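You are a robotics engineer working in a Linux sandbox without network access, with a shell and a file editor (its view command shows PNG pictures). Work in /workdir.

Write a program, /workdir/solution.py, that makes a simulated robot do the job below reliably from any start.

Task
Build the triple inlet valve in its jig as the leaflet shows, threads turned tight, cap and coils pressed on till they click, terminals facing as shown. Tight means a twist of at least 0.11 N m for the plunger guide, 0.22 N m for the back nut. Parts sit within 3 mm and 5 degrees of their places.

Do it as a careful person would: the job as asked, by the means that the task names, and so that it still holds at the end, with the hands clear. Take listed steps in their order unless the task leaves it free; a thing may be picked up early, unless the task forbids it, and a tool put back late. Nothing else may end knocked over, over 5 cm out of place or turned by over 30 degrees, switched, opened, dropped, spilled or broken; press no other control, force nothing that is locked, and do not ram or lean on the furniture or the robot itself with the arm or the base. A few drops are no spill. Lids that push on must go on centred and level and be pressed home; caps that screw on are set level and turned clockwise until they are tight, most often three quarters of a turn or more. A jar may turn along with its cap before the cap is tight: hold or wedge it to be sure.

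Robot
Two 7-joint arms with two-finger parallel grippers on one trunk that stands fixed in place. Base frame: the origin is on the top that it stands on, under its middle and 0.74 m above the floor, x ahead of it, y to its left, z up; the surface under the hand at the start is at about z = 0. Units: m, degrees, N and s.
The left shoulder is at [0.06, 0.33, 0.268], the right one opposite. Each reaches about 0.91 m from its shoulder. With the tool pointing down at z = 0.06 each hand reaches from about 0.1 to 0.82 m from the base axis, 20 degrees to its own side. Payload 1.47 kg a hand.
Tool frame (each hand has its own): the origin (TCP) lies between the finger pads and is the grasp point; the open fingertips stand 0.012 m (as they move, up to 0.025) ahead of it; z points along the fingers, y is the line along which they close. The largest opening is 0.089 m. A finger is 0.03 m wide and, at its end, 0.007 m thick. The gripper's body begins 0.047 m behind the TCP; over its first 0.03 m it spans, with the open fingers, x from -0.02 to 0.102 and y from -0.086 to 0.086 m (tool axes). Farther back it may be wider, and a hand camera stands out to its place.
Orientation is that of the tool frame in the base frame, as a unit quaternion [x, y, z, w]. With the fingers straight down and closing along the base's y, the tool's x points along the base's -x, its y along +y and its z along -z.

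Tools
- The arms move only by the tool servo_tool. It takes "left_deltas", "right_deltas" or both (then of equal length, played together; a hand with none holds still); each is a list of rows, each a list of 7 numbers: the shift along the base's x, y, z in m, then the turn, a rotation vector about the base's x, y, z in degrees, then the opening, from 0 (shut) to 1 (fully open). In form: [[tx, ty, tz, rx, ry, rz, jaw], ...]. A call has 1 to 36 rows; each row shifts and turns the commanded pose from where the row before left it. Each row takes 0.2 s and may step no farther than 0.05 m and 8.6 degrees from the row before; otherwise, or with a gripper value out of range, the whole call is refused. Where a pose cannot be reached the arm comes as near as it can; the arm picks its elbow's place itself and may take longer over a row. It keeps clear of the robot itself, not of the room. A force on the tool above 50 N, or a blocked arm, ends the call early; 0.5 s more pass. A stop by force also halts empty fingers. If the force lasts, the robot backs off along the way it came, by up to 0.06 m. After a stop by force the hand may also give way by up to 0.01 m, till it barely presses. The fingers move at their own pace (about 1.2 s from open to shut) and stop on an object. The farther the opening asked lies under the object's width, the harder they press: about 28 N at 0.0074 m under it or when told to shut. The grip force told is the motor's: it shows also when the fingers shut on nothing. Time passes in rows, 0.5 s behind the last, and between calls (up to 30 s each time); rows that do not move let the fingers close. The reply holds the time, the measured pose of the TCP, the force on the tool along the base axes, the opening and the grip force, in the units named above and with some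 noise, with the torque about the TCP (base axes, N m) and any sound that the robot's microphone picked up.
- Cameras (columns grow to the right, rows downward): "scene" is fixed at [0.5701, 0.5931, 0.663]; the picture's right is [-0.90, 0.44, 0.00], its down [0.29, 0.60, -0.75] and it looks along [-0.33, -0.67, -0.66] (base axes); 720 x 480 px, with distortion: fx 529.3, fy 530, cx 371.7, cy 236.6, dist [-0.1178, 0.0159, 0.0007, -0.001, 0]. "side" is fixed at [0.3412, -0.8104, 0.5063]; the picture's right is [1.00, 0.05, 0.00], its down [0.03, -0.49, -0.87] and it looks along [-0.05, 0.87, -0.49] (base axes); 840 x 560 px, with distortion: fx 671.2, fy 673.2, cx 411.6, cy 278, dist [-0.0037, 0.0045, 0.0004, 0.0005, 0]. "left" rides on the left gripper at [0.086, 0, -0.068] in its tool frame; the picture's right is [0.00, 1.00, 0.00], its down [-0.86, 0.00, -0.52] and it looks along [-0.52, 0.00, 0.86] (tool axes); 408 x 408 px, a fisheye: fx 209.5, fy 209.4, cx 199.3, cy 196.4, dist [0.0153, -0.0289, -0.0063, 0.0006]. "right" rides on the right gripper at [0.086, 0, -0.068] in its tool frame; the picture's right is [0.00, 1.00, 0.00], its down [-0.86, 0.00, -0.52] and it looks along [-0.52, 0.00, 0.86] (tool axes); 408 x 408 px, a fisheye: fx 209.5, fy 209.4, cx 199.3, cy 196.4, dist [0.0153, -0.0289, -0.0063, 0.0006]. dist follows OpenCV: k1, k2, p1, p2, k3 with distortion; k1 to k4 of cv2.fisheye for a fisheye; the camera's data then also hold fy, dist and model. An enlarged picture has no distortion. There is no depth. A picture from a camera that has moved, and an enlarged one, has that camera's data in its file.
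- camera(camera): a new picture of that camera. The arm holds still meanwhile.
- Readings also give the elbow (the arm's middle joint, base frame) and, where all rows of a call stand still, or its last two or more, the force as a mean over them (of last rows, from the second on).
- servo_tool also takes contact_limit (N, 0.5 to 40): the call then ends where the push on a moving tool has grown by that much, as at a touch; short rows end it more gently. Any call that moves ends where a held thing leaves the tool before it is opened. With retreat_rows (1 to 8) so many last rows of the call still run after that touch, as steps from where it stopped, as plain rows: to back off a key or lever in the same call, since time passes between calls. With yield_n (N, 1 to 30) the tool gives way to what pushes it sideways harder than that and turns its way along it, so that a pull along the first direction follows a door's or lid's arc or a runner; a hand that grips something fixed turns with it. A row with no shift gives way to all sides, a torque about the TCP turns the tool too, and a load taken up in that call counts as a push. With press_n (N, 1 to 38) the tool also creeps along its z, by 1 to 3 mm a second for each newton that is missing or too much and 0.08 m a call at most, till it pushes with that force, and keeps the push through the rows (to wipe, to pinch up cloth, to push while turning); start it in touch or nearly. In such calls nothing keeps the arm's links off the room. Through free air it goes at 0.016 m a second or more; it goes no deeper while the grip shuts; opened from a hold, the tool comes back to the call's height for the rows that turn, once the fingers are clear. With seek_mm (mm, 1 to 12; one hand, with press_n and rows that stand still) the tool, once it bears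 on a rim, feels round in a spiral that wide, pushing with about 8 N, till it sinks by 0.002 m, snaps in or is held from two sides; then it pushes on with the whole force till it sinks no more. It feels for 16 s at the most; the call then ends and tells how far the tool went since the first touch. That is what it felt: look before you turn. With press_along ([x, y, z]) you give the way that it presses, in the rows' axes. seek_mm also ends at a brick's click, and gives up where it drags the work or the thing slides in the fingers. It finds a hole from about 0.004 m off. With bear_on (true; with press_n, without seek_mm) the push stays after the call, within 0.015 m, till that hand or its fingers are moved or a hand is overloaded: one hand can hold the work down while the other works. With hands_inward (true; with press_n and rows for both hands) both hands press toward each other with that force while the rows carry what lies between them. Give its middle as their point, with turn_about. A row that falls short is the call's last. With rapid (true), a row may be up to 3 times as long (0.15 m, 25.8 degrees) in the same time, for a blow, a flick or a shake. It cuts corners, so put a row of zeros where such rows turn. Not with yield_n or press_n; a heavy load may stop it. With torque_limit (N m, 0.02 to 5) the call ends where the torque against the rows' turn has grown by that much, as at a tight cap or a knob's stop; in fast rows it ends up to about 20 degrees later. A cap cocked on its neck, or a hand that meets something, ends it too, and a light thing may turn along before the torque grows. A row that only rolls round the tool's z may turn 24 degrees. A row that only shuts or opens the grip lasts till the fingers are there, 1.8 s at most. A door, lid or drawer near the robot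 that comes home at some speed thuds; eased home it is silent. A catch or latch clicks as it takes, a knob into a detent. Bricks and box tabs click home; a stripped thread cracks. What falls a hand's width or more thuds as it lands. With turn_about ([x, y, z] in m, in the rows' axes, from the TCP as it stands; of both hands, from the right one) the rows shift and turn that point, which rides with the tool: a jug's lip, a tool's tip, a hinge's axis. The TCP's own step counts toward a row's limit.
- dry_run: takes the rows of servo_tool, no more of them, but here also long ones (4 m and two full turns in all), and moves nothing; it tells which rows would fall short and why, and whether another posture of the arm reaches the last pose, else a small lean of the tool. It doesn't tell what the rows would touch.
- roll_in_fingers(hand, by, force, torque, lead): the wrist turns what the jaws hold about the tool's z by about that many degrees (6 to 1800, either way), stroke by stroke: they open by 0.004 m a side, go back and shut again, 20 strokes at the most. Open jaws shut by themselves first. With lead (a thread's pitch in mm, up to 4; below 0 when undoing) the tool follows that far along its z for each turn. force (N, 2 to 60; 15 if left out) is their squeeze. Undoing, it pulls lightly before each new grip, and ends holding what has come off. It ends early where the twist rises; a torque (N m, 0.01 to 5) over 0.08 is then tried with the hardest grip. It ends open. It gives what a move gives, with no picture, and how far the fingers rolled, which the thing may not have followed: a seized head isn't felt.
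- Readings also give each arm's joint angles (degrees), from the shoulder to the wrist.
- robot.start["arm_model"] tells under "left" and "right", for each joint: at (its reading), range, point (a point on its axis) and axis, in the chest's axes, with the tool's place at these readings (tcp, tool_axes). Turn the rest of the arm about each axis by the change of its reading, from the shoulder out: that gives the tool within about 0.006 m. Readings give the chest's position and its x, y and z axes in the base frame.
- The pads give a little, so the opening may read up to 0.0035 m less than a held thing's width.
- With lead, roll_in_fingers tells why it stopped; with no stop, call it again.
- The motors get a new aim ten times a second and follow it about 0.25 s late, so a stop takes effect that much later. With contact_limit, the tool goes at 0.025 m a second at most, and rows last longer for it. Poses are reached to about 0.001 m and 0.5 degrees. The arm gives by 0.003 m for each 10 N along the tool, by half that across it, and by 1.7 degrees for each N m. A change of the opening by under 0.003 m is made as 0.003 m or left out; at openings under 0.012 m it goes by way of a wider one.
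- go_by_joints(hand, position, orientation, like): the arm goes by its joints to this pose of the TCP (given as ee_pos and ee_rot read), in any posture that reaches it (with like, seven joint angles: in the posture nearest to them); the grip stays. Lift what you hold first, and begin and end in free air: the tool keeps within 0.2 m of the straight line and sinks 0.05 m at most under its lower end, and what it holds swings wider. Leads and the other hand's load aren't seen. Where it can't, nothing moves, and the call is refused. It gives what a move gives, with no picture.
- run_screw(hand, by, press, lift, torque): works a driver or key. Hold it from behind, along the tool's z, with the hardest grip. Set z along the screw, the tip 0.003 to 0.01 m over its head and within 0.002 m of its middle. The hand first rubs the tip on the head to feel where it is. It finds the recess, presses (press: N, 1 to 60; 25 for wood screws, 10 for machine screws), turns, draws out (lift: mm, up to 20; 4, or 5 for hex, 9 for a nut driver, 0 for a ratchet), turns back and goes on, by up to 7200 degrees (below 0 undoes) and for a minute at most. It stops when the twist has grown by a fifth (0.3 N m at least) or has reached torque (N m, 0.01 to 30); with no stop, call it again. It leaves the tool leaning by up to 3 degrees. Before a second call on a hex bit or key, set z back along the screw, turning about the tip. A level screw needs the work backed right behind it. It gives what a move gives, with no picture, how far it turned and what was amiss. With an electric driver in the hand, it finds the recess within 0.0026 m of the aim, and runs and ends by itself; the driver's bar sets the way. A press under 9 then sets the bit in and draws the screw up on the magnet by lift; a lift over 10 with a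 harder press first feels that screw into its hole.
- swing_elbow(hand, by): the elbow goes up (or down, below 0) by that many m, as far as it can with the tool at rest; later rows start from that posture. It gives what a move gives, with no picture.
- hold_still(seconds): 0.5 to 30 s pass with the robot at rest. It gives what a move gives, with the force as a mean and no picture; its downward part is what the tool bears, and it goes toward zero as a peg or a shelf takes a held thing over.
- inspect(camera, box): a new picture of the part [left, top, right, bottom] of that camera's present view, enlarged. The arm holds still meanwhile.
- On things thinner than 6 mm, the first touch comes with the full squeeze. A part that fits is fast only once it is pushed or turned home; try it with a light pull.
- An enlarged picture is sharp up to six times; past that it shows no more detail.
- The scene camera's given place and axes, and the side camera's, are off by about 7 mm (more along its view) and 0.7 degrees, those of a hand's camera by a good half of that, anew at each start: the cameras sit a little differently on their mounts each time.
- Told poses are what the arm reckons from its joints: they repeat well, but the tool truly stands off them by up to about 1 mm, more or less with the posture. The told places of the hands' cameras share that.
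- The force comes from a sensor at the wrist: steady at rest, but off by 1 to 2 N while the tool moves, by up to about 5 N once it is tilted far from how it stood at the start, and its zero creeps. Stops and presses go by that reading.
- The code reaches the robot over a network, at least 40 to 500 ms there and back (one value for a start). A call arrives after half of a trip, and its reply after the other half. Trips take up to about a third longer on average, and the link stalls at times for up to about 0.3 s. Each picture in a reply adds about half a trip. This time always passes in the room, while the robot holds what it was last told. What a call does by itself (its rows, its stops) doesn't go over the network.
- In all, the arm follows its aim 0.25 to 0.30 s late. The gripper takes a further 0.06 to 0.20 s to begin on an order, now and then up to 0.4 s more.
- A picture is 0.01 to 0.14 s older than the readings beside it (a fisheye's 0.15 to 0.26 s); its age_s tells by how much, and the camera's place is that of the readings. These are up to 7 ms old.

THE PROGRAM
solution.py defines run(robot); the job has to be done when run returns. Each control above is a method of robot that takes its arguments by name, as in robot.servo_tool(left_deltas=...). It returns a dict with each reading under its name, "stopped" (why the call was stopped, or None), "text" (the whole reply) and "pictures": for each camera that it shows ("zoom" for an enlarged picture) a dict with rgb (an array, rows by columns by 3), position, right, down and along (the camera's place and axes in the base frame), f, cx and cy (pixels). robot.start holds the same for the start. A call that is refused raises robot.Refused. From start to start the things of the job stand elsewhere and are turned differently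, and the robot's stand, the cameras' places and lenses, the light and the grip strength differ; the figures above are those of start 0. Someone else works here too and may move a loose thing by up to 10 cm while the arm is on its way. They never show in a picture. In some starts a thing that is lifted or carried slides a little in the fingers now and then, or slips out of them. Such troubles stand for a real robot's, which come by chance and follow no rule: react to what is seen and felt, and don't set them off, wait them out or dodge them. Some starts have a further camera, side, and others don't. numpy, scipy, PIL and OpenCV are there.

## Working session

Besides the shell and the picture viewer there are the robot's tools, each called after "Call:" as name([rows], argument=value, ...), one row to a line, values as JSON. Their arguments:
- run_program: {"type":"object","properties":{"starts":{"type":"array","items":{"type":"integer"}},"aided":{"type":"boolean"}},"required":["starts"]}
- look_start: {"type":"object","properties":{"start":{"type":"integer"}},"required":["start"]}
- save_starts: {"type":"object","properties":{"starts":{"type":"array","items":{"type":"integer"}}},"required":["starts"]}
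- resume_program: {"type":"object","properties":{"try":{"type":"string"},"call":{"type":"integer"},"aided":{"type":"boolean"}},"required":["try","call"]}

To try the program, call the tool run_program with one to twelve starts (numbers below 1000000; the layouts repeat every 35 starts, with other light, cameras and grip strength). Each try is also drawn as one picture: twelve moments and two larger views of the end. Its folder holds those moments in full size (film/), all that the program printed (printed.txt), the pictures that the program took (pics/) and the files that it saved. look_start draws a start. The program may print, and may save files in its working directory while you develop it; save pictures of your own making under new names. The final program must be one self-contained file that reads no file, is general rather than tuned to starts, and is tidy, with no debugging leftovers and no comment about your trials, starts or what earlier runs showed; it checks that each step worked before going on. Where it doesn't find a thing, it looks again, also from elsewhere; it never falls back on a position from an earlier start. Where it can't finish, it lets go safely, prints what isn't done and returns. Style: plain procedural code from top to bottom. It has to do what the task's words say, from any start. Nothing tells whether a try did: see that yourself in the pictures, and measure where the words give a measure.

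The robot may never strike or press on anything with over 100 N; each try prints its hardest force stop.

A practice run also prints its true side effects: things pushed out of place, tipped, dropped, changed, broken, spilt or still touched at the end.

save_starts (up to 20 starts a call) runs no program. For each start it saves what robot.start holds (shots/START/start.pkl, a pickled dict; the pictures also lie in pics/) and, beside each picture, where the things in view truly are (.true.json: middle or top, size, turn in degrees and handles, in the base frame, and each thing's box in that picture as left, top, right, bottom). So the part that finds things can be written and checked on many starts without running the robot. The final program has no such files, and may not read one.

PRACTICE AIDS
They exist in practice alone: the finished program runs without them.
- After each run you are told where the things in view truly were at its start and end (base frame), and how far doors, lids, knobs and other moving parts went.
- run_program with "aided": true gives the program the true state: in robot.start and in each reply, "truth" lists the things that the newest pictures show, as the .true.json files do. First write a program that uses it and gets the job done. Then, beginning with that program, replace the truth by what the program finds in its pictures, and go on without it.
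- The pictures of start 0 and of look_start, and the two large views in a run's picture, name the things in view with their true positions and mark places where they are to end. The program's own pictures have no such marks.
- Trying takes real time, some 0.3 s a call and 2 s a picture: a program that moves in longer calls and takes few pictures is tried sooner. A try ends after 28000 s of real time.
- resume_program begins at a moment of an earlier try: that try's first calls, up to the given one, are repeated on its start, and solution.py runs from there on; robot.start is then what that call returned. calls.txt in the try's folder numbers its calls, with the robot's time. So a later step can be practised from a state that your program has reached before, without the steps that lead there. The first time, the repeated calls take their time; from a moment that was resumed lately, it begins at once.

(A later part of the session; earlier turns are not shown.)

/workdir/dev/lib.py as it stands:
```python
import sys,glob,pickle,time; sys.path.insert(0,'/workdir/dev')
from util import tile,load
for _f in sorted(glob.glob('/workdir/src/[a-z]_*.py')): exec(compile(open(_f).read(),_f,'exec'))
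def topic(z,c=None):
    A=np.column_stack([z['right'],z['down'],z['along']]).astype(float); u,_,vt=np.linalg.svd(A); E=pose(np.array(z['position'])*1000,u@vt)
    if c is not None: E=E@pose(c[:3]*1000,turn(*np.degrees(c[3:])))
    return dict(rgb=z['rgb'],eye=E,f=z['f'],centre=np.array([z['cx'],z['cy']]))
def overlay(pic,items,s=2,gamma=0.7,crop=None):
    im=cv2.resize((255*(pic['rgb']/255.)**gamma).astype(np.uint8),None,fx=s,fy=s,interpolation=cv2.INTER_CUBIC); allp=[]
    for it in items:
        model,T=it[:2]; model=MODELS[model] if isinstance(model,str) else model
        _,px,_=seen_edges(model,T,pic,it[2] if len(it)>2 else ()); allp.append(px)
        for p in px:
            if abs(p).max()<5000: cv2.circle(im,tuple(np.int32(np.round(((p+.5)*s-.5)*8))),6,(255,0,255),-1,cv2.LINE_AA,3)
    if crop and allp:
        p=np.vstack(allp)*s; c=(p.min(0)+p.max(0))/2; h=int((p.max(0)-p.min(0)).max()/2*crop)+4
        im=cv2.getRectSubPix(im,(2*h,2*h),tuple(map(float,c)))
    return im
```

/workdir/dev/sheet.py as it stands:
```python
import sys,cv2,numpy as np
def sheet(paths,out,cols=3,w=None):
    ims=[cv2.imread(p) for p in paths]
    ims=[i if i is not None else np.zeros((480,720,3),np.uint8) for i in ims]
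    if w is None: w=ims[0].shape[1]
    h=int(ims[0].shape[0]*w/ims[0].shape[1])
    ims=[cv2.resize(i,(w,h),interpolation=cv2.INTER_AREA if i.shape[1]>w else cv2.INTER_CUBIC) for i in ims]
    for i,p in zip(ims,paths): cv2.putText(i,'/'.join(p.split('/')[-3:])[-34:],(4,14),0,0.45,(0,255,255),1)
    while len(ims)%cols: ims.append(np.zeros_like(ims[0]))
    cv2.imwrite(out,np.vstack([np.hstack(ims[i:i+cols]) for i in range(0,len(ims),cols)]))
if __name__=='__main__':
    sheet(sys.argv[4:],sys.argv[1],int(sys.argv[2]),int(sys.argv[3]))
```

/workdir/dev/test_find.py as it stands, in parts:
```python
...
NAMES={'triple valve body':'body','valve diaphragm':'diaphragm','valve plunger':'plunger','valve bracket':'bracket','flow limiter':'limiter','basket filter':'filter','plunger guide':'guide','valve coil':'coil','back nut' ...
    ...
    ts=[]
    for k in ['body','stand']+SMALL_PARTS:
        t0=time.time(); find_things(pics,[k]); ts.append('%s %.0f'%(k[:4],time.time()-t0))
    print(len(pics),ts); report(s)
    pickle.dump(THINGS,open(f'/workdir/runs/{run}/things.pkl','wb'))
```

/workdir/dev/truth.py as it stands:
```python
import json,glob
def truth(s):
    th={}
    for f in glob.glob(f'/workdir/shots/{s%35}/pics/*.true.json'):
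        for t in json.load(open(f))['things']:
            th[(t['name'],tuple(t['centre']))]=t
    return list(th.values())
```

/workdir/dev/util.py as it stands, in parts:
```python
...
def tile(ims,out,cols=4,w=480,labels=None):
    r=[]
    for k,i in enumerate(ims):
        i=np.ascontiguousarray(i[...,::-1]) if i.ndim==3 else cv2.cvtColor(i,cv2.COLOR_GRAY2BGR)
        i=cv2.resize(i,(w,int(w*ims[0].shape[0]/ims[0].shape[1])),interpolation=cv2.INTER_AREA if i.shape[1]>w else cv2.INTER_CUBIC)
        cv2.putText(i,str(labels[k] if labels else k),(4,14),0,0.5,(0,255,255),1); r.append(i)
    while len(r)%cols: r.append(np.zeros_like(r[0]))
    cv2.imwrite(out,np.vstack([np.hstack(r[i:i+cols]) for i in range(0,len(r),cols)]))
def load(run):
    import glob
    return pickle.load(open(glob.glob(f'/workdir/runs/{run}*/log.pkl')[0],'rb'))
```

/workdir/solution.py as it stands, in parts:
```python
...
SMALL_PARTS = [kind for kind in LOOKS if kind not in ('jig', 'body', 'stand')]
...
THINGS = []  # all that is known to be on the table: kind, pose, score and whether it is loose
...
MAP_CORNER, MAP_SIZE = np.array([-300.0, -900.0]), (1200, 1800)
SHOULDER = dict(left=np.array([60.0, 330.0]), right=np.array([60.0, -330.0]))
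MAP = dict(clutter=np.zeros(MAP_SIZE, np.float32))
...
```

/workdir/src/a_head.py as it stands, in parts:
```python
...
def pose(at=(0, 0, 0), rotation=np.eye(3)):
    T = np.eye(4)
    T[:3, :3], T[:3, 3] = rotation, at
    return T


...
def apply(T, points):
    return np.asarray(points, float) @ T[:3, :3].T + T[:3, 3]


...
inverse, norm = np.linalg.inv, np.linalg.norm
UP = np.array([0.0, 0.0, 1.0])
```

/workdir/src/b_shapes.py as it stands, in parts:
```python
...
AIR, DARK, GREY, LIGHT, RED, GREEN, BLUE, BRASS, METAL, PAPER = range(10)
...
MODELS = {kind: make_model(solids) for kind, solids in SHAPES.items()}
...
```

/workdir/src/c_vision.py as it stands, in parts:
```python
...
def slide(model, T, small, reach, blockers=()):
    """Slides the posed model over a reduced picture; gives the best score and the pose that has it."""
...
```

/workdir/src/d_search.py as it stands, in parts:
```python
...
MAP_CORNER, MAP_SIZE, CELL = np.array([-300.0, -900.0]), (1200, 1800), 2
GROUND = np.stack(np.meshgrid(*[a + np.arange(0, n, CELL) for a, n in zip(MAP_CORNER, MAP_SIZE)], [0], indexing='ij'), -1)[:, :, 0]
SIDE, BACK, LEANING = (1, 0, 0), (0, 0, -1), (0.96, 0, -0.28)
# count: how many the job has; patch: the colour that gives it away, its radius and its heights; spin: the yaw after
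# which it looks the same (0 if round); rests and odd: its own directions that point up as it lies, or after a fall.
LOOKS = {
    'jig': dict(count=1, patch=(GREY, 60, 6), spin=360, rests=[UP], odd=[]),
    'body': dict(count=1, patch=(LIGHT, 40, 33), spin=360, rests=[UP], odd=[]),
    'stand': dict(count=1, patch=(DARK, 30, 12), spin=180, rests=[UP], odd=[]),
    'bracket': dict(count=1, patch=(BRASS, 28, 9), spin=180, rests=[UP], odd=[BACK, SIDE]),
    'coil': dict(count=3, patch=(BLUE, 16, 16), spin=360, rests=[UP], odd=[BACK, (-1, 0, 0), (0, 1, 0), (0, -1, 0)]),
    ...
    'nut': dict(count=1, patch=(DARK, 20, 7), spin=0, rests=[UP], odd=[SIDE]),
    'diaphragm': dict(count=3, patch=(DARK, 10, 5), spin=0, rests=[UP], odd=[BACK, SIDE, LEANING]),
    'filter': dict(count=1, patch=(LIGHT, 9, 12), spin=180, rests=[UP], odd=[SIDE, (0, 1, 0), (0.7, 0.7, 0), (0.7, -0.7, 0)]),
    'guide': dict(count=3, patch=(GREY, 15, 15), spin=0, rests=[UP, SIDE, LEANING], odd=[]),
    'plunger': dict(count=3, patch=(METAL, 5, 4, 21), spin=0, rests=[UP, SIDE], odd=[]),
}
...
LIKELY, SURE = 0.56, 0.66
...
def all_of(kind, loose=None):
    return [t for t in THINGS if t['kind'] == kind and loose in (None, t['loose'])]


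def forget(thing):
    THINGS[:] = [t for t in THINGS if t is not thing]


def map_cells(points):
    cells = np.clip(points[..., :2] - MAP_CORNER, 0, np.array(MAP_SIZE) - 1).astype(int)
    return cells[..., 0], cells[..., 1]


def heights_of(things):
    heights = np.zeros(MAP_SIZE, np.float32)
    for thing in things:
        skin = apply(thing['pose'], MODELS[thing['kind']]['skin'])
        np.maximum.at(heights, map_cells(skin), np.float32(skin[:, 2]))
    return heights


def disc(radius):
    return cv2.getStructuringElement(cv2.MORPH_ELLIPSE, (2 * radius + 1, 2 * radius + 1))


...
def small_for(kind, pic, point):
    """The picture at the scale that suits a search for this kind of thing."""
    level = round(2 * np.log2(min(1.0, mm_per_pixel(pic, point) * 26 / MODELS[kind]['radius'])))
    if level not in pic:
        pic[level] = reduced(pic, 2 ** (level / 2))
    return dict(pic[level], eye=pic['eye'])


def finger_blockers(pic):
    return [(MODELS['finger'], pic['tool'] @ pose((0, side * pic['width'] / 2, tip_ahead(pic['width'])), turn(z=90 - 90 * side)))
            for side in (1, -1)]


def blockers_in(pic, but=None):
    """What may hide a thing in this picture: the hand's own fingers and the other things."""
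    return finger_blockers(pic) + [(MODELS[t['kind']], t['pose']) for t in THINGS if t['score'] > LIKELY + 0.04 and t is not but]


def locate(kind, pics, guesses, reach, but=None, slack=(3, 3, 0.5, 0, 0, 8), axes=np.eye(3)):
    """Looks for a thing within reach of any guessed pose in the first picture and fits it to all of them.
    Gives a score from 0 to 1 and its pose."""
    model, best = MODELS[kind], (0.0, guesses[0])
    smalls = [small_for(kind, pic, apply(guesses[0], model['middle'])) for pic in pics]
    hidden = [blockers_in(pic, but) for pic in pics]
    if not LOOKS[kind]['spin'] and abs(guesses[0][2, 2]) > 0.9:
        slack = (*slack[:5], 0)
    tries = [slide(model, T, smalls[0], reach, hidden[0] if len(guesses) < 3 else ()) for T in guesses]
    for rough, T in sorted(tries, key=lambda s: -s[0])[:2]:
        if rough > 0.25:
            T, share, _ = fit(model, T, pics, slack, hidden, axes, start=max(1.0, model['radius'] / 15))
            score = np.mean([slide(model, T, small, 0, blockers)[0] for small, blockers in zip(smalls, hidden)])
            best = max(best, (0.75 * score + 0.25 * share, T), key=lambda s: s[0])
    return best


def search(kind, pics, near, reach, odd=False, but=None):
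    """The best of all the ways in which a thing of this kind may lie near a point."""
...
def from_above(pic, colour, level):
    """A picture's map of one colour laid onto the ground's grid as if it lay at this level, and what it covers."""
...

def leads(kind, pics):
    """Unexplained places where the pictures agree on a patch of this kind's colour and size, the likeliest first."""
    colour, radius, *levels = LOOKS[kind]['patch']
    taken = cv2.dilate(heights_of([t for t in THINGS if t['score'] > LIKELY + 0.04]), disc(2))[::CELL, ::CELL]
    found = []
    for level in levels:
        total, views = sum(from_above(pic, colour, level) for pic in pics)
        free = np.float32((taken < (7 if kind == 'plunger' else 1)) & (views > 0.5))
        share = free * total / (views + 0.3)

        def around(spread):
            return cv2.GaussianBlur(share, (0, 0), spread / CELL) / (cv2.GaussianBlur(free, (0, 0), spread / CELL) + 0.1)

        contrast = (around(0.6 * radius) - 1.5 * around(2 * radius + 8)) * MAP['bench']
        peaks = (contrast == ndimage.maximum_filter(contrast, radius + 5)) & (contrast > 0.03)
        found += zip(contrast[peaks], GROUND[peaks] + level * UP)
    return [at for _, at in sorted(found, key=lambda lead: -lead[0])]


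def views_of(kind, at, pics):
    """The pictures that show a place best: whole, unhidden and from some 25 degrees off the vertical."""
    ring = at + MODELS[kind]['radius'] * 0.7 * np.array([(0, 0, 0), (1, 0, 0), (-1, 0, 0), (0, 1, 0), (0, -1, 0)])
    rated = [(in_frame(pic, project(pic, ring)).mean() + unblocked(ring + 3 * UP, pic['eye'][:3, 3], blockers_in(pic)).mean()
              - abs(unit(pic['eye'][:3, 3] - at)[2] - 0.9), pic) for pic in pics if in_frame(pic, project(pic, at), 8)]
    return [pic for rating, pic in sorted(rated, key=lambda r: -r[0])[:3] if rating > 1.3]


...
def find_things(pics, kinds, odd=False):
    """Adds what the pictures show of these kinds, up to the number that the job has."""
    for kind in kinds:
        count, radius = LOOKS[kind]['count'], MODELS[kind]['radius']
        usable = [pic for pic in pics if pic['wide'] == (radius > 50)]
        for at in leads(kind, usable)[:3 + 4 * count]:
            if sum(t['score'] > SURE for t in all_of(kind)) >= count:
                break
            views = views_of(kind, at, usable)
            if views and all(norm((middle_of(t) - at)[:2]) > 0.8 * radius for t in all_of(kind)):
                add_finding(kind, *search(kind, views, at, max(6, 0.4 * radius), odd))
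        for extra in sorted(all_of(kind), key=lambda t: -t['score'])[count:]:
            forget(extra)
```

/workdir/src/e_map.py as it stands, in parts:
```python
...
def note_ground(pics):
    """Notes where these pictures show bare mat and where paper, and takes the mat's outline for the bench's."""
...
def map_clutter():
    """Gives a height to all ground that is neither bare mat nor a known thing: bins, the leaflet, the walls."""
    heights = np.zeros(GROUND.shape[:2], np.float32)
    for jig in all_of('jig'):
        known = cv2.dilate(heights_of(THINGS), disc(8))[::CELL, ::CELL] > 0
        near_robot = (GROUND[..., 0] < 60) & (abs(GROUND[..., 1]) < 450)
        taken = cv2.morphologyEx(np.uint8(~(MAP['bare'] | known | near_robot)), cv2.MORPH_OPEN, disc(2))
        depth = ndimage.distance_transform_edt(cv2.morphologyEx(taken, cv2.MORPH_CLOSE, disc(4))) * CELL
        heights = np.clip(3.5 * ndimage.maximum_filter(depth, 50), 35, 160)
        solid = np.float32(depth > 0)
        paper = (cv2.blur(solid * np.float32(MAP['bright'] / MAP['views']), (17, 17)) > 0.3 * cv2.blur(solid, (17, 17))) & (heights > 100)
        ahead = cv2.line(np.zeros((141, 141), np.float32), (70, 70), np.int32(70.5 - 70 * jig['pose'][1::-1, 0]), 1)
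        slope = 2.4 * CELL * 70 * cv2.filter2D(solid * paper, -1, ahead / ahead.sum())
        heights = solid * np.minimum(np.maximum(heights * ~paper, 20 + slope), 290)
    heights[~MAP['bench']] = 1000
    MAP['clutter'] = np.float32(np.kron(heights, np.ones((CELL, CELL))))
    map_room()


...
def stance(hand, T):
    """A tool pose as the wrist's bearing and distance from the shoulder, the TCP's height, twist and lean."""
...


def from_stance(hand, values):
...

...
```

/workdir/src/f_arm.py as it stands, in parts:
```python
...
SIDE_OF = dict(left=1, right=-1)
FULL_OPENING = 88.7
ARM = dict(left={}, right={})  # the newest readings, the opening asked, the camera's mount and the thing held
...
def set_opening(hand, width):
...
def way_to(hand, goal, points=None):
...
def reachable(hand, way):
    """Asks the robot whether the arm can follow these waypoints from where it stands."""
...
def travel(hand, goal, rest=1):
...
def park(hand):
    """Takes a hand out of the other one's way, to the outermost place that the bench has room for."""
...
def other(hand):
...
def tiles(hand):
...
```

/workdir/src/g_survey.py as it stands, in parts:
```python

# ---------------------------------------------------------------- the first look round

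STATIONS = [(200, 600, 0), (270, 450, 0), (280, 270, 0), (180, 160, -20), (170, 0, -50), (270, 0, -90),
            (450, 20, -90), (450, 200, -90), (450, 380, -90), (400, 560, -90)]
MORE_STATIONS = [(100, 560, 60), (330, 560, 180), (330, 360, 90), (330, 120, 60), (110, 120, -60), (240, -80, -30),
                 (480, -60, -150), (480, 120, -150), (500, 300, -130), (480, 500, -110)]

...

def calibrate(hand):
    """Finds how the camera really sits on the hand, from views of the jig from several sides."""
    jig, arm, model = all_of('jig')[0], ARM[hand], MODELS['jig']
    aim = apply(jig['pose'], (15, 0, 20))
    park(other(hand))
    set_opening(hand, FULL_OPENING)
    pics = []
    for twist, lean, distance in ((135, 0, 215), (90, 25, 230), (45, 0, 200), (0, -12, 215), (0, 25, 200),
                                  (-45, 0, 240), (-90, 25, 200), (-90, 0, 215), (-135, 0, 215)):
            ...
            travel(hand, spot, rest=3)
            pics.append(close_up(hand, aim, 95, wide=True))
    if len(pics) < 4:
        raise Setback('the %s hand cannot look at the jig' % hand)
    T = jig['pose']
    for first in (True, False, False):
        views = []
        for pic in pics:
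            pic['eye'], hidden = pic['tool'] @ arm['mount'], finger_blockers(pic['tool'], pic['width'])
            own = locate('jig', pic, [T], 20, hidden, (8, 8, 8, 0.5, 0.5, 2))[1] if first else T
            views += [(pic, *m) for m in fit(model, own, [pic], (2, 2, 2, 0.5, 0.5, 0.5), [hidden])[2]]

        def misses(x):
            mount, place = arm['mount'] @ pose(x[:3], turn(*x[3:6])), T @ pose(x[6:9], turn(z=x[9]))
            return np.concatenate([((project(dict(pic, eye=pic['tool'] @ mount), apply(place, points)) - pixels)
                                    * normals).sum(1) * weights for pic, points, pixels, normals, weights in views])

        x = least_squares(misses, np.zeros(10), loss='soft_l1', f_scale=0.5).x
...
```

View /workdir/dev/a.png

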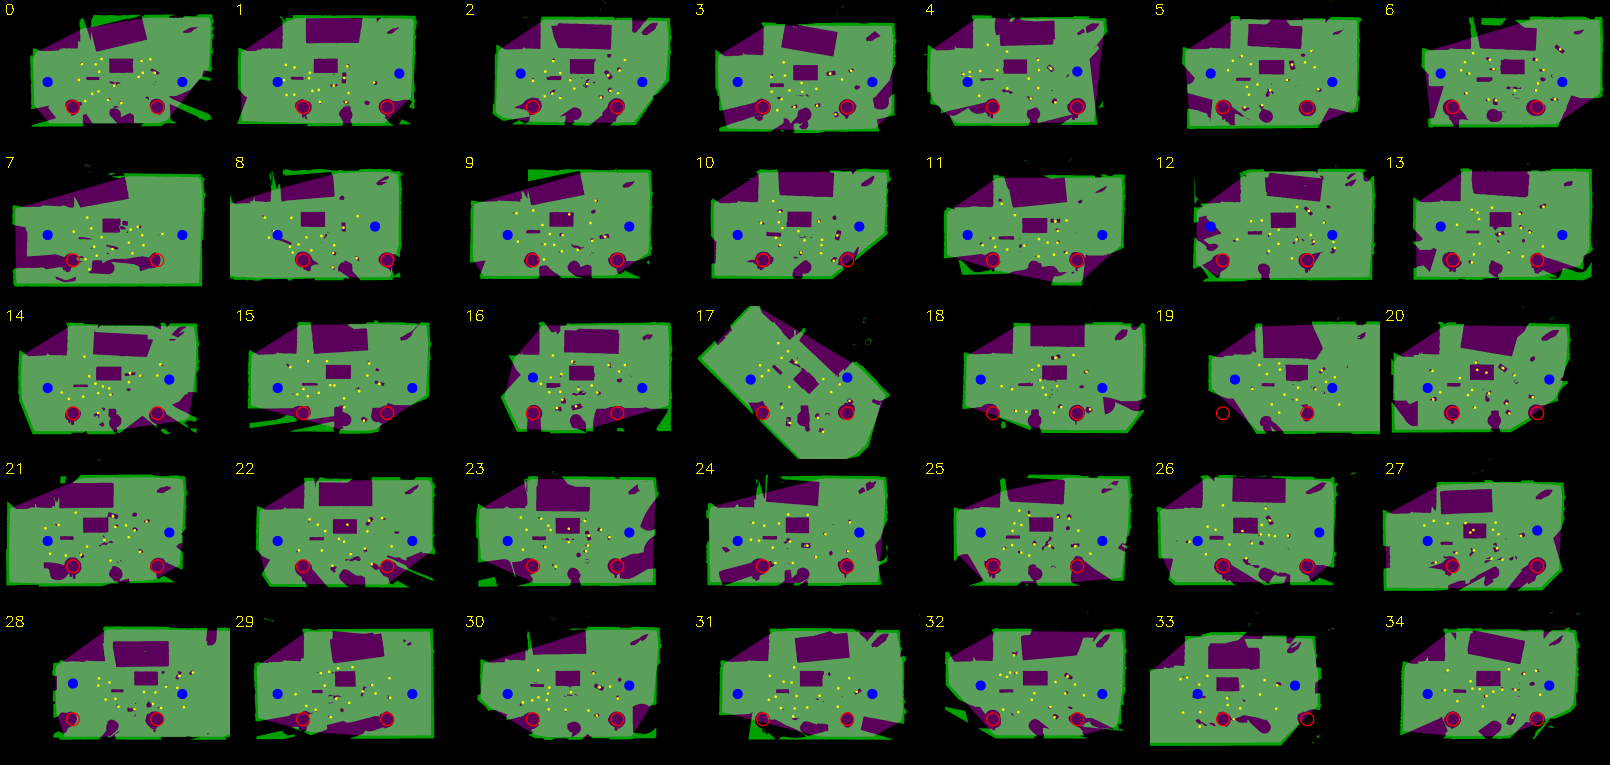

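```bash
cd /workdir; python3 - <<'E'
p='/workdir/src/g_survey.py'; s=open(p).read()
a=s.index("STATIONS = "); b=s.index("def calibrate")
s=s[:a]+'''def covered(hand, T, cells):
    """Which of these points of the ground the tiles show from a tool pose."""
    eye = T @ ARM[hand]['mount']
    q, sight = apply(inverse(eye), cells), eye[:2, 3] - cells[:, :2]
    seen = (abs(q[:, 0]) < 0.5 * q[:, 2]) & (q[:, 1] > -0.72 * q[:, 2]) & (q[:, 1] < 0.24 * q[:, 2])
    for post in (*SHOULDER.values(), np.array([-30.0, 0.0])):
        along = np.clip(((post - cells[:, :2]) * sight).sum(1) / (sight * sight).sum(1), 0, 1)
        seen &= norm(cells[:, :2] + along[:, None] * sight - post, axis=1) > 55
    return seen


def survey(hands, around, reach):
    """Pictures the mat within reach of a point from above, each place twice, from stations drawn afresh."""
    pics, cells = [], GROUND[::12, ::12].reshape(-1, 3)
    cells = cells[norm((cells - around)[:, :2], axis=1) < reach]
    wanted = np.ones(len(cells))
    for hand in hands:
        park(other(hand))
        set_opening(hand, FULL_OPENING)
        spots = [from_stance(hand, v) for v in DICE.uniform((-145, 200, TRAVEL_HEIGHT, -130, 0), (145, 680, TRAVEL_HEIGHT, 130, 0), (700, 5))]
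        sights = np.array([covered(hand, T, cells) for T in spots], float)
        mine = (cells[:, 1] * SIDE_OF[hand] > -60) | (hand == hands[-1])
        for _ in range(40):
            on_mat = ndimage.maximum_filter(MAP['bare'], 15)[::1, ::1] & MAP['bench']
            worth = sights @ (wanted * mine * on_mat[tuple(np.array(map_cells(cells)) // CELL)])
            effort = [norm((stance(hand, T) - stance(hand, ARM[hand]['pose'])) * (1, 0.2, 0, 0.5, 0)) for T in spots]
            order = np.argsort(-worth / (np.array(effort) + 150))
            k = next((k for k in order[:150] if worth[k] > min(12, 0.1 * len(cells)) and way_to(hand, spots[k])), None)
            if k is None:
                break
            if reachable(hand, way_to(hand, spots[k])):
                travel(hand, spots[k])
                pics += tiles(hand)
                wanted = np.where(sights[k] > 0, np.where(wanted == 1, 0.3, 0), wanted)
                note_ground(pics[-5:])
                map_clutter()
            sights[k] = 0
    return pics


'''.replace("[::1, ::1]","")+s[b:]
s=s.replace("finger_blockers(pic['tool'], pic['width'])","finger_blockers(pic)").replace("locate('jig', pic, [T], 20, hidden, (8, 8, 8, 0.5, 0.5, 2))","locate('jig', [pic], [T], 20, jig, (8, 8, 8, 0.5, 0.5, 2))")
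s=s.replace("the first look round\n\n","the first look round\n\nDICE = np.random.default_rng(1)\n\n\n")
open(p,'w').write(s)
p='/workdir/dev/test_find.py'; s=open(p).read()
s=s.replace("ts=[]\n","ts=[]; forget(all_of('jig')[0]); MAP.clear(); MAP['robot']=np.zeros((1,3)); note_ground(pics)\n").replace("['body','stand']+SMALL_PARTS","LOOKS").replace("    pickle.dump(THINGS","    map_clutter(); cv2.imwrite(f'/workdir/runs/{run}/map.png',cv2.applyColorMap(np.uint8(np.minimum(MAP['tight'],300)**.6*8.3)[::-1,::-1],cv2.COLORMAP_TURBO))\n    pickle.dump(THINGS")
open(p,'w').write(s)
E
(python3 dev/test_find.py 013_start0 013_start12 013_start9 > /tmp/f1.txt 2>&1 &  python3 dev/test_find.py 013_start27 013_start33 > /tmp/f2.txt 2>&1; wait); cat /tmp/f1.txt /tmp/f2.txt
```

```text
100 ['jig 1', 'body 6', 'stan 1', 'brac 1', 'coil 4', 'cap 1', 'limi 1', 'nut 1', 'diap 5', 'filt 1', 'guid 4', 'plun 5']
0 ?jig 0.82@376,-50 body 0.66/1 ?stan 0.78@278,169 brac 0.78/0 coil 0.66/1 coil 0.64/1 coil 0.71/1 ?cap 0.80@125,-251 limi 0.67/1 ?nut 0.81@249,-313 diap 0.77/1 filt 0.72/1 guid 0.67/2(up0.0) guid 0.69/1(up0.0) guid 0.68/1(up0.0) plun 0.62/0 plun 0.56/1 plun 0.63/1
   MISSED [('diaphragm', [337.0, 123.0, 7.0]), ('diaphragm', [437.0, 106.0, 7.0])]
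100 ['jig 1', 'body 6', 'stan 1', 'brac 2', 'coil 3', 'cap 1', 'limi 1', 'nut 2', 'diap 4', 'filt 1', 'guid 13', 'plun 6']
12 ?jig 0.79@377,-149 body 0.65/1 ?stan 0.74@279,70 brac 0.59/1 coil 0.65/2 coil 0.69/1 ?cap 0.74@479,-499 limi 0.73/1 nut 0.75/1 diap 0.72/0 filt 0.70/1 guid 0.63/1(up0.0) guid 0.64/1(up0.0) guid 0.63/1(up0.0) ?plun 0.59@134,158 plun 0.60/2
   MISSED [('diaphragm', [372.0, 26.0, 7.0]), ('diaphragm', [366.0, 109.0, 7.0]), ('plunger', [299.0, -106.0, 4.0]), ('coil', [206.0, -380.0, 13.0])]
100 ['jig 1', 'body 1', 'stan 1', 'brac 1', 'coil 2', 'cap 1', 'limi 1', 'nut 2', 'diap 4', 'filt 1', 'guid 12', 'plun 5']
9 ?jig 0.78@376,99 body 0.68/2 ?stan 0.77@279,318 brac 0.69/1 coil 0.69/2 coil 0.65/0 coil 0.63/1 ?cap 0.71@436,-146 ?nut 0.71@105,-137 diap 0.63/2 diap 0.74/2 filt 0.78/2 guid 0.65/2(up0.0) guid 0.60/2(up0.0) guid 0.62/2(up0.0) ?plun 0.57@296,362(up0.0) plun 0.65/3 plun 0.61/1
   MISSED [('diaphragm', [450.0, 328.0, 7.0]), ('plunger', [66.0, 244.0, 15.0]), ('limiter', [351.0, -120.0, 6.0])]
100 ['jig 1', 'body 1', 'stan 1', 'brac 1', 'coil 3', 'cap 1', 'limi 1', 'nut 1', 'diap 6', 'filt 1', 'guid 14', 'plun 5']
27 ?jig 0.78@329,150 body 0.67/1 ?stan 0.79@232,370 brac 0.79/2 coil 0.66/1 coil 0.65/3 coil 0.61/1 ?cap 0.73@113,-141 limi 0.71/0 ?nut 0.74@272,-95 diap 0.71/2 diap 0.69/1 diap 0.72/2 filt 0.80/1 guid 0.64/1(up0.0) guid 0.65/1(up0.0) ?guid 0.67@-15,-325(up-0.3)
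   MISSED [('plunger', [324.0, 194.0, 21.0]), ('plunger', [397.0, 232.0, 15.0]), ('plunger', [343.0, 170.0, 21.0]), ('guide', [379.0, 554.0, 15.0])]
100 ['jig 1', 'body 5', 'stan 1', 'brac 1', 'coil 2', 'cap 1', 'limi 1', 'nut 1', 'diap 4', 'filt 1', 'guid 11', 'plun 5']
33 ?jig 0.76@327,301 body 0.61/1 ?stan 0.81@229,522 brac 0.78/1 coil 0.66/1 coil 0.72/2 coil 0.71/2 ?cap 0.74@199,176 limi 0.66/0 ?nut 0.75@132,-3 diap 0.71/1 diap 0.77/1 diap 0.78/2 filt 0.77/1 guid 0.69/3(up0.0) guid 0.68/3(up0.0) guid 0.66/2(up0.0) plun 0.63/2 plun 0.69/1 plun 0.65/3
   MISSED []
```

```bash
cd /workdir; cat > dev/t3.py <<'E'
exec(open('/workdir/dev/test_find.py').read().split("if __name__")[0])
for run in sys.argv[1:]:
    s=int(run.split('start')[1]); D=pickle.load(open(f'/workdir/runs/{run}/survey.pkl','rb')); pics=D['pics']
    THINGS[:]=[t for t in pickle.load(open(f'/workdir/runs/{run}/things.pkl','rb')) if t['kind'] in ('mast','column','jig','body','stand')]
    MAP.clear(); MAP['robot']=np.zeros((1,3)); note_ground(pics); map_clutter()
    tr=[(NAMES.get(t['name'],t['name']),np.array(t['centre'])*1000) for t in truth(s)]
    for k in ('coil','limiter','diaphragm','filter','guide','plunger'):
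        L=leads(k,[p for p in pics if not p['wide']])[:14]; o=[]
        for at in L:
            d,n=min((norm(at[:2]-c[:2]),n) for n,c in tr); o.append((n[:4].upper() if n==k else n[:4]) if d<15 else '%d,%d'%(at[0],at[1]))
        print(s,k,' '.join(o))
E
python3 dev/t3.py 013_start0 013_start27 013_start9;  python3 dev/sheet.py dev/a.png 3 560 runs/013_start*/map.png
```

```text
0 coil COIL 414,-192 126,38 630,-546 686,-618 652,-580 562,12
0 limiter LIMI
0 diaphragm guid 410,250 238,-318 262,-304 630,-526 136,54 690,-286 DIAP 280,228 44,30 560,10 292,288 692,-466 106,-34
0 filter FILT guid 82,236 guid diap diap diap coil guid coil 258,280 coil 70,-56 182,10
0 guide GUID GUID 88,234 filt coil coil coil 676,-598 108,-294 diap diap -38,34 190,22 -4,-304
0 plunger PLUN PLUN PLUN diap limi diap diap 126,-326 PLUN 434,48 362,-282 356,0 316,-146 diap
27 coil COIL COIL COIL 626,-384 594,-370
27 limiter LIMI
27 diaphragm 268,-84 guid 286,-102 126,-48 136,38 DIAP 168,286 584,-324 318,-204 DIAP plun 250,332 -28,810 DIAP
27 filter FILT 378,574 guid guid coil guid 102,36 coil 94,-56 diap guid 116,162 diap diap
27 guide GUID GUID GUID 612,-370 coil coil coil filt 184,206 -40,34 112,-300 118,158 -42,-32 diap
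27 plunger diap diap 390,54 diap limi 44,30 filt 268,54 130,-140 244,-16 filt diap diap 506,606
9 coil COIL COIL 648,-416 COIL 228,-134 554,186
9 limiter LIMI
9 diaphragm guid 96,-142 186,252 122,-132 DIAP 432,472 632,-374 684,-260 550,188 DIAP 298,362 282,376 DIAP 274,100
9 filter FILT 108,114 414,466 guid 92,-16 guid guid 168,250 534,-176 coil 244,106 coil diap diap
9 guide 116,112 GUID GUID filt coil coil coil 94,-14 668,-412 106,292 112,-300 154,-38 diap 574,-60
9 plunger diap diap 300,370 PLUN diap 438,194 diap PLUN limi 78,-394 diap 316,4 98,274 440,6
```

View /workdir/dev/a.png

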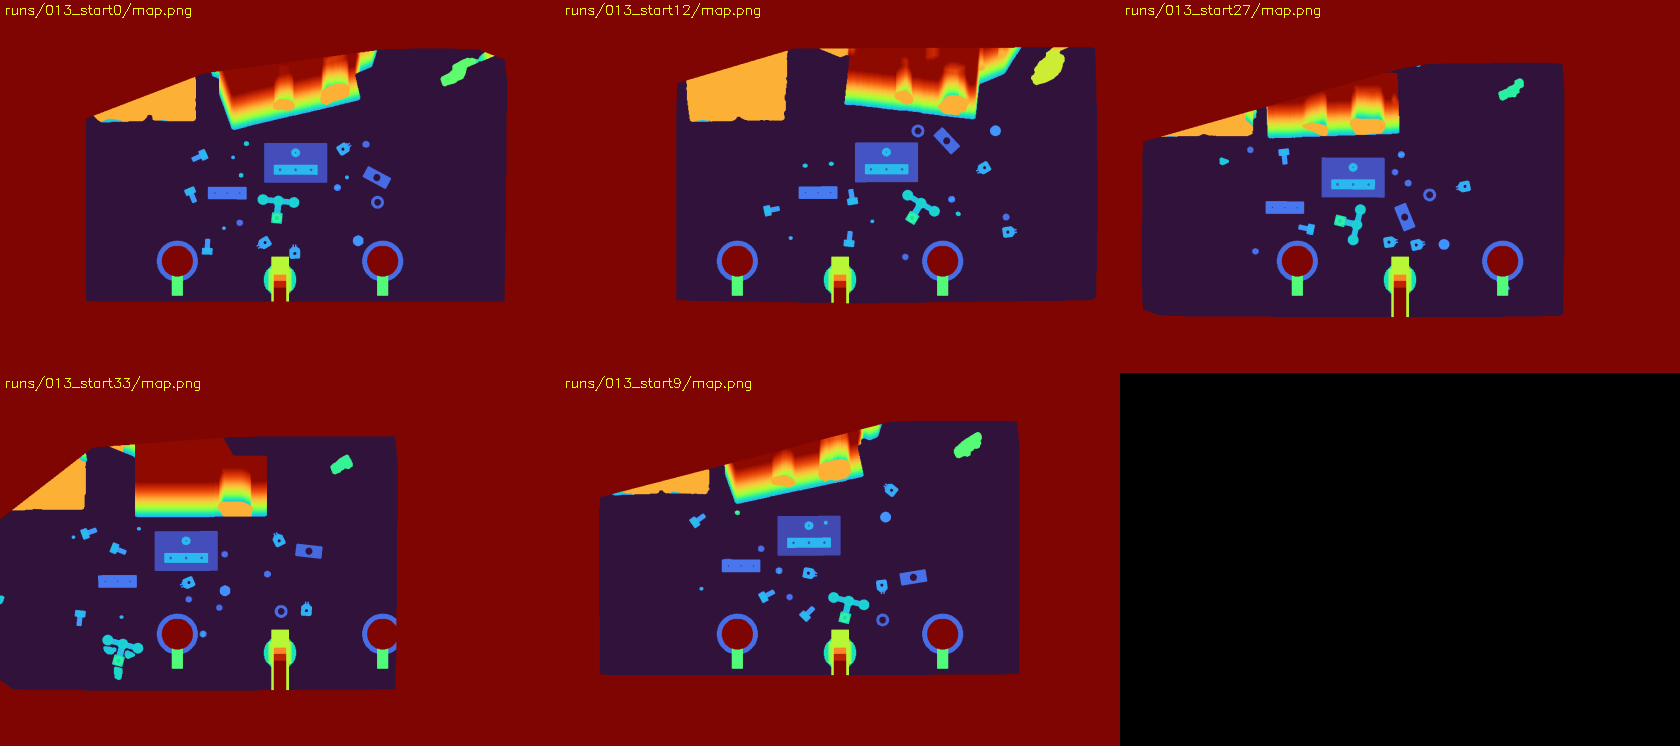

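```bash
cd /workdir; cat > dev/t4.py <<'E'
exec(open('/workdir/dev/test_find.py').read().split("if __name__")[0])
ims=[]
for run in sys.argv[1:]:
    s=int(run.split('start')[1]); D=pickle.load(open(f'/workdir/runs/{run}/survey.pkl','rb')); pics=[p for p in D['pics'] if not p['wide']]
    THINGS[:]=pickle.load(open(f'/workdir/runs/{run}/things.pkl','rb')); c=((all_of('jig')[0]['pose'][:2,3]-MAP_CORNER)/2).astype(int)
    for level in (4,24,30):
        st=[]
        for p in pics:
            if 'colours' not in p:
                from_above(p,0,0); sm=cv2.GaussianBlur(np.log(p['rgb']+15.),(0,0),0.8); e=np.abs(sm-cv2.GaussianBlur(sm,(0,0),2.5)).sum(-1); p['colours'][PAPER]=np.uint8(255*np.clip(cv2.GaussianBlur(e,(0,0),2)/0.3,0,1))
            a,v=from_above(p,METAL,level); b=from_above(p,PAPER,level)[0]; st.append(np.where(v>0.9,[a,b],np.nan)[:,c[0]-130:c[0]+70,c[1]-100:c[1]+100])
        q=np.nan_to_num(np.nanquantile(np.array(st),0.3,axis=0))
        for k in (0,1):
            im=np.dstack([np.uint8(255*q[k])]*3)
            for t in truth(s):
                if t['name']=='valve plunger': cv2.circle(im,tuple(map(int,((np.array(t['centre'][:2])*1000-MAP_CORNER)/2-c+(130,100))[::-1])),8,(255,0,0),1)
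            ims.append(im[::-1,::-1])
tile(ims,'dev/a.png',6,290)
E
python3 dev/t4.py 013_start27 013_start9 013_start12 2>/dev/null
```

```text
(no output)
```

View /workdir/dev/a.png

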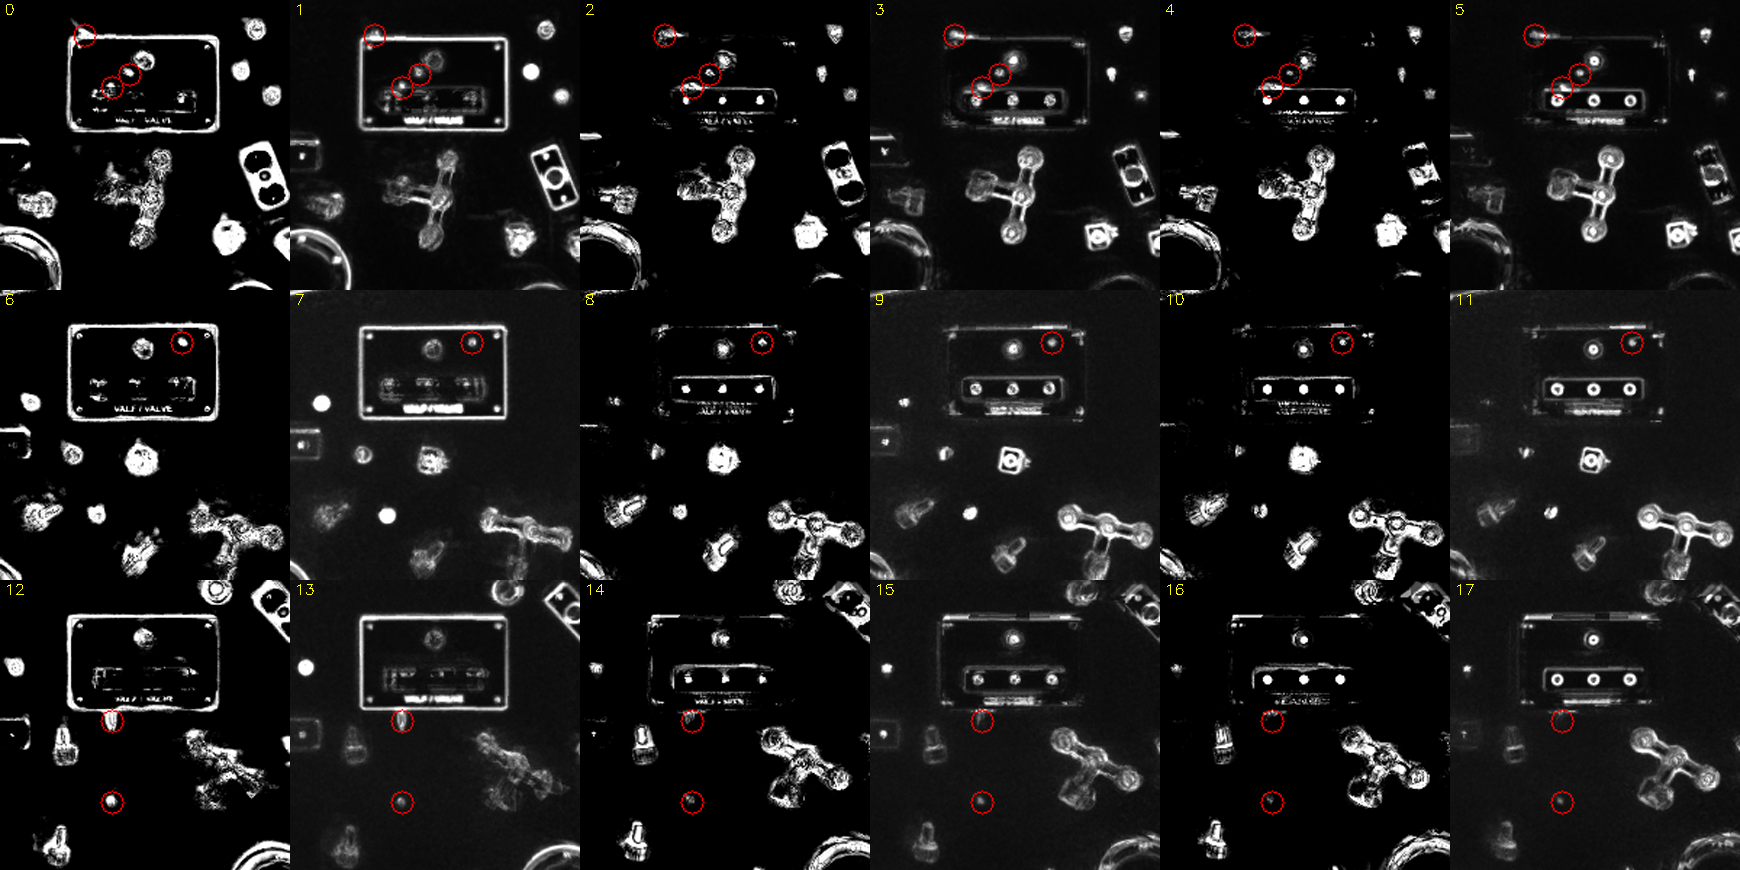

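```bash
cd /workdir; python3 - <<'E'
p='/workdir/src/d_search.py'; s=open(p).read()
a=s.index("def leads"); b=s.index("def views_of")
s=s[:a]+'''def leads(kind, pics):
    """Unexplained places where the pictures agree on a patch of this kind's colour and size, the likeliest first."""
    colour, radius, level = LOOKS[kind]['patch']
    taken = cv2.dilate(heights_of([t for t in THINGS if t['score'] > LIKELY + 0.04]), disc(1))[::CELL, ::CELL]
    total, views = sum(from_above(pic, colour, level) for pic in pics)
    free = np.float32((taken < (7 if kind == 'plunger' else 1)) & (views > 0.5))
    share = free * total / (views + 0.15)

    def around(spread):
        return cv2.GaussianBlur(share, (0, 0), spread / CELL) / (cv2.GaussianBlur(free, (0, 0), spread / CELL) + 0.1)

    contrast = (around(0.6 * radius) - around(2 * radius + 8)) * MAP['bench']
    peaks = (contrast == ndimage.maximum_filter(contrast, radius + 5)) & (contrast > 0.03)
    return GROUND[peaks][np.argsort(-contrast[peaks])] + level * UP


'''+s[b:]
s=s.replace("patch=(METAL, 5, 4, 21)","patch=(METAL, 5, 6)").replace("its radius and its heights","its radius and its height")
d=[l for l in s.split('\n') if l.startswith("    'diaphragm': dict")][0]; g=[l for l in s.split('\n') if l.startswith("    'guide': dict")][0]
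s=s.replace(d,'@@').replace(g,d.replace('(DARK, 10, 5)','(METAL, 10, 6)')).replace('@@',g)
s=s.replace("slide(model, T, small, 0, blockers)[0] for","slide(model, T, small, 1.5, blockers)[0] for")
s=s.replace("[:3 + 4 * count]","[:3 + (7 if kind == 'plunger' else 3) * count]")
open(p,'w').write(s)
p='/workdir/src/e_map.py'; s=open(p).read()
s=s.replace("(17, 17)) > 0.3 * cv2.blur(solid, (17, 17))","(81, 81)) > 0.25 * cv2.blur(solid, (81, 81))")
s=s.replace("""        depth = ndimage.distance_transform_edt(cv2.morphologyEx(taken, cv2.MORPH_CLOSE, disc(4))) * CELL
        heights = np.clip(3.5 * ndimage.maximum_filter(depth, 50), 35, 160)
""","""        depth = ndimage.distance_transform_edt(cv2.morphologyEx(taken, cv2.MORPH_CLOSE, disc(3))) * CELL
        labels, count = ndimage.label(depth > 0)
        heights = np.clip(3.5 * ndimage.maximum(depth, labels, np.arange(count + 1)), 35, 160)[labels]
""")
open(p,'w').write(s)
E
(python3 dev/test_find.py 013_start0 013_start12 013_start9 > /tmp/f1.txt 2>&1 &  python3 dev/test_find.py 013_start27 013_start33 > /tmp/f2.txt 2>&1; wait); cat /tmp/f1.txt /tmp/f2.txt
```

```text
100 ['jig 1', 'body 2', 'stan 1', 'brac 1', 'coil 4', 'cap 1', 'limi 1', 'nut 1', 'guid 4', 'filt 1', 'diap 2', 'plun 11']
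0 ?jig 0.82@376,-50 body 0.66/1 ?stan 0.78@278,169 brac 0.78/0 coil 0.67/1 coil 0.66/1 coil 0.71/1 ?cap 0.80@125,-251 limi 0.69/1 guid 0.67/2(up0.0) guid 0.69/1(up0.0) guid 0.68/1(up0.0) filt 0.76/1 diap 0.75/0 diap 0.77/2 diap 0.74/1 plun 0.63/0 plun 0.65/1 ?plun 0.63@333,-339(up0.0)
   MISSED [('plunger', [395.0, 151.0, 15.0])]
100 ['jig 1', 'body 3', 'stan 1', 'brac 1', 'coil 2', 'cap 1', 'limi 1', 'nut 1', 'guid 10', 'filt 1', 'diap 2', 'plun 10']
12 ?jig 0.79@377,-149 body 0.65/1 ?stan 0.74@279,70 brac 0.68/1 coil 0.66/2 coil 0.69/1 ?cap 0.75@479,-499 limi 0.73/1 guid 0.64/1(up0.0) guid 0.64/1(up0.0) guid 0.63/1(up0.0) filt 0.71/1 diap 0.75/2 diap 0.77/1 diap 0.74/0 ?plun 0.61@134,158 plun 0.60/2 ?plun 0.61@140,-531
   MISSED [('plunger', [299.0, -106.0, 4.0]), ('coil', [206.0, -380.0, 13.0]), ('nut', [478.0, -251.0, 5.0])]
100 ['jig 1', 'body 3', 'stan 1', 'brac 1', 'coil 2', 'cap 1', 'limi 1', 'nut 1', 'guid 12', 'filt 1', 'diap 2', 'plun 12']
9 ?jig 0.78@376,99 body 0.68/2 ?stan 0.78@279,318 brac 0.70/1 coil 0.66/0 coil 0.70/2 coil 0.66/1 ?cap 0.76@436,-146 guid 0.68/2(up0.0) guid 0.66/2(up0.0) guid 0.62/2(up0.0) filt 0.78/2 diap 0.70/2 diap 0.76/2 diap 0.81/2 plun 0.66/1 plun 0.66/3
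   MISSED [('plunger', [66.0, 244.0, 15.0]), ('limiter', [351.0, -120.0, 6.0])]
100 ['jig 1', 'body 3', 'stan 1', 'brac 1', 'coil 3', 'cap 1', 'limi 1', 'nut 1', 'guid 11', 'filt 1', 'diap 2', 'plun 10']
27 ?jig 0.78@329,150 body 0.67/1 ?stan 0.79@232,370 brac 0.80/2 coil 0.67/1 coil 0.67/3 coil 0.64/2 ?cap 0.76@113,-141 limi 0.72/0 ?nut 0.74@272,-95 guid 0.65/2(up0.0) guid 0.67/1(up0.0) guid 0.66/1(up0.0) filt 0.80/1 diap 0.73/2 diap 0.75/1 diap 0.77/2 plun 0.61/2 ?plun 0.63@247,416(up0.0)
   MISSED [('plunger', [324.0, 194.0, 21.0]), ('plunger', [343.0, 170.0, 21.0])]
100 ['jig 1', 'body 4', 'stan 1', 'brac 1', 'coil 2', 'cap 1', 'limi 1', 'nut 1', 'guid 3', 'filt 1', 'diap 3', 'plun 9']
33 ?jig 0.77@327,301 body 0.61/1 ?stan 0.81@229,522 brac 0.79/1 coil 0.67/1 coil 0.72/2 coil 0.71/2 ?cap 0.75@199,176 limi 0.69/0 guid 0.70/3(up0.0) guid 0.69/3(up0.0) guid 0.67/2(up0.0) filt 0.77/1 diap 0.72/1 diap 0.78/2 diap 0.78/1 plun 0.70/1 plun 0.64/2 plun 0.65/3
   MISSED []
```

```bash
cd /workdir; cat > dev/t5.py <<'E'
exec(open('/workdir/dev/test_find.py').read().split("if __name__")[0])
ims=[];lab=[]
for s,kind,c in ((0,'plunger',(395,151)),(12,'plunger',(299,-106)),(12,'coil',(206,-380)),(9,'limiter',(351,-120)),(9,'plunger',(66,244)),(27,'plunger',(324,194)),(27,'plunger',(343,170)),(0,'plunger',(333,-339)),(27,'plunger',(247,416))):
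    run=f'013_start{s}'; D=pickle.load(open(f'/workdir/runs/{run}/survey.pkl','rb')); pics=[p for p in D['pics'] if not p['wide']]
    THINGS[:]=[t for t in pickle.load(open(f'/workdir/runs/{run}/things.pkl','rb')) if t['kind']!=kind]
    MAP.clear(); MAP['robot']=np.zeros((1,3)); note_ground(pics)
    L=leads(kind,pics); d=norm(L[:,:2]-c,axis=1); k=d.argmin(); at=L[k]; v=views_of(kind,at,pics)
    sc,T=search(kind,v,at,max(6,.4*MODELS[kind]['radius']))
    print(s,kind,'lead',k,round(d[k]),len(v),round(sc,2),T[:3,3].round(),[round(slide(MODELS[kind],T,small_for(kind,p,at),1.5,blockers_in(p))[0],2) for p in v])
    for p in (v+v+v)[:3]: ims.append(overlay(p,[(kind,T,blockers_in(p))],4,crop=2.2)); lab.append(f'{s} {kind}')
tile(ims,'dev/a.png',9,190,lab)
E
python3 dev/t5.py
```

```text
0 plunger lead 2 1 3 0.58 [394. 151.  -0.] [np.float32(0.63), np.float32(0.59), np.float32(0.64)]
12 plunger lead 19 5 3 0.6 [ 315. -103.    4.] [np.float32(0.68), np.float32(0.64), np.float32(0.7)]
12 coil lead 1 18 3 0.56 [ 213. -379.    1.] [np.float32(0.6), np.float32(0.62), np.float32(0.55)]
9 limiter lead 0 2 3 0.56 [ 349. -119.   -0.] [np.float32(0.74), np.float32(0.59), np.float32(0.55)]
9 plunger lead 60 2 3 0.69 [ 65. 242.   0.] [np.float32(0.67), np.float32(0.73), np.float32(0.7)]
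27 plunger lead 44 3 3 0.6 [326. 195.   6.] [np.float32(0.62), np.float32(0.74), np.float32(0.6)]
27 plunger lead 32 1 3 0.63 [344. 172.   6.] [np.float32(0.51), np.float32(0.78), np.float32(0.67)]
0 plunger lead 23 7 3 0.63 [ 325. -352.    4.] [np.float32(0.7), np.float32(0.7), np.float32(0.68)]
27 plunger lead 21 9 3 0.63 [245. 432.   4.] [np.float32(0.7), np.float32(0.75), np.float32(0.73)]
```

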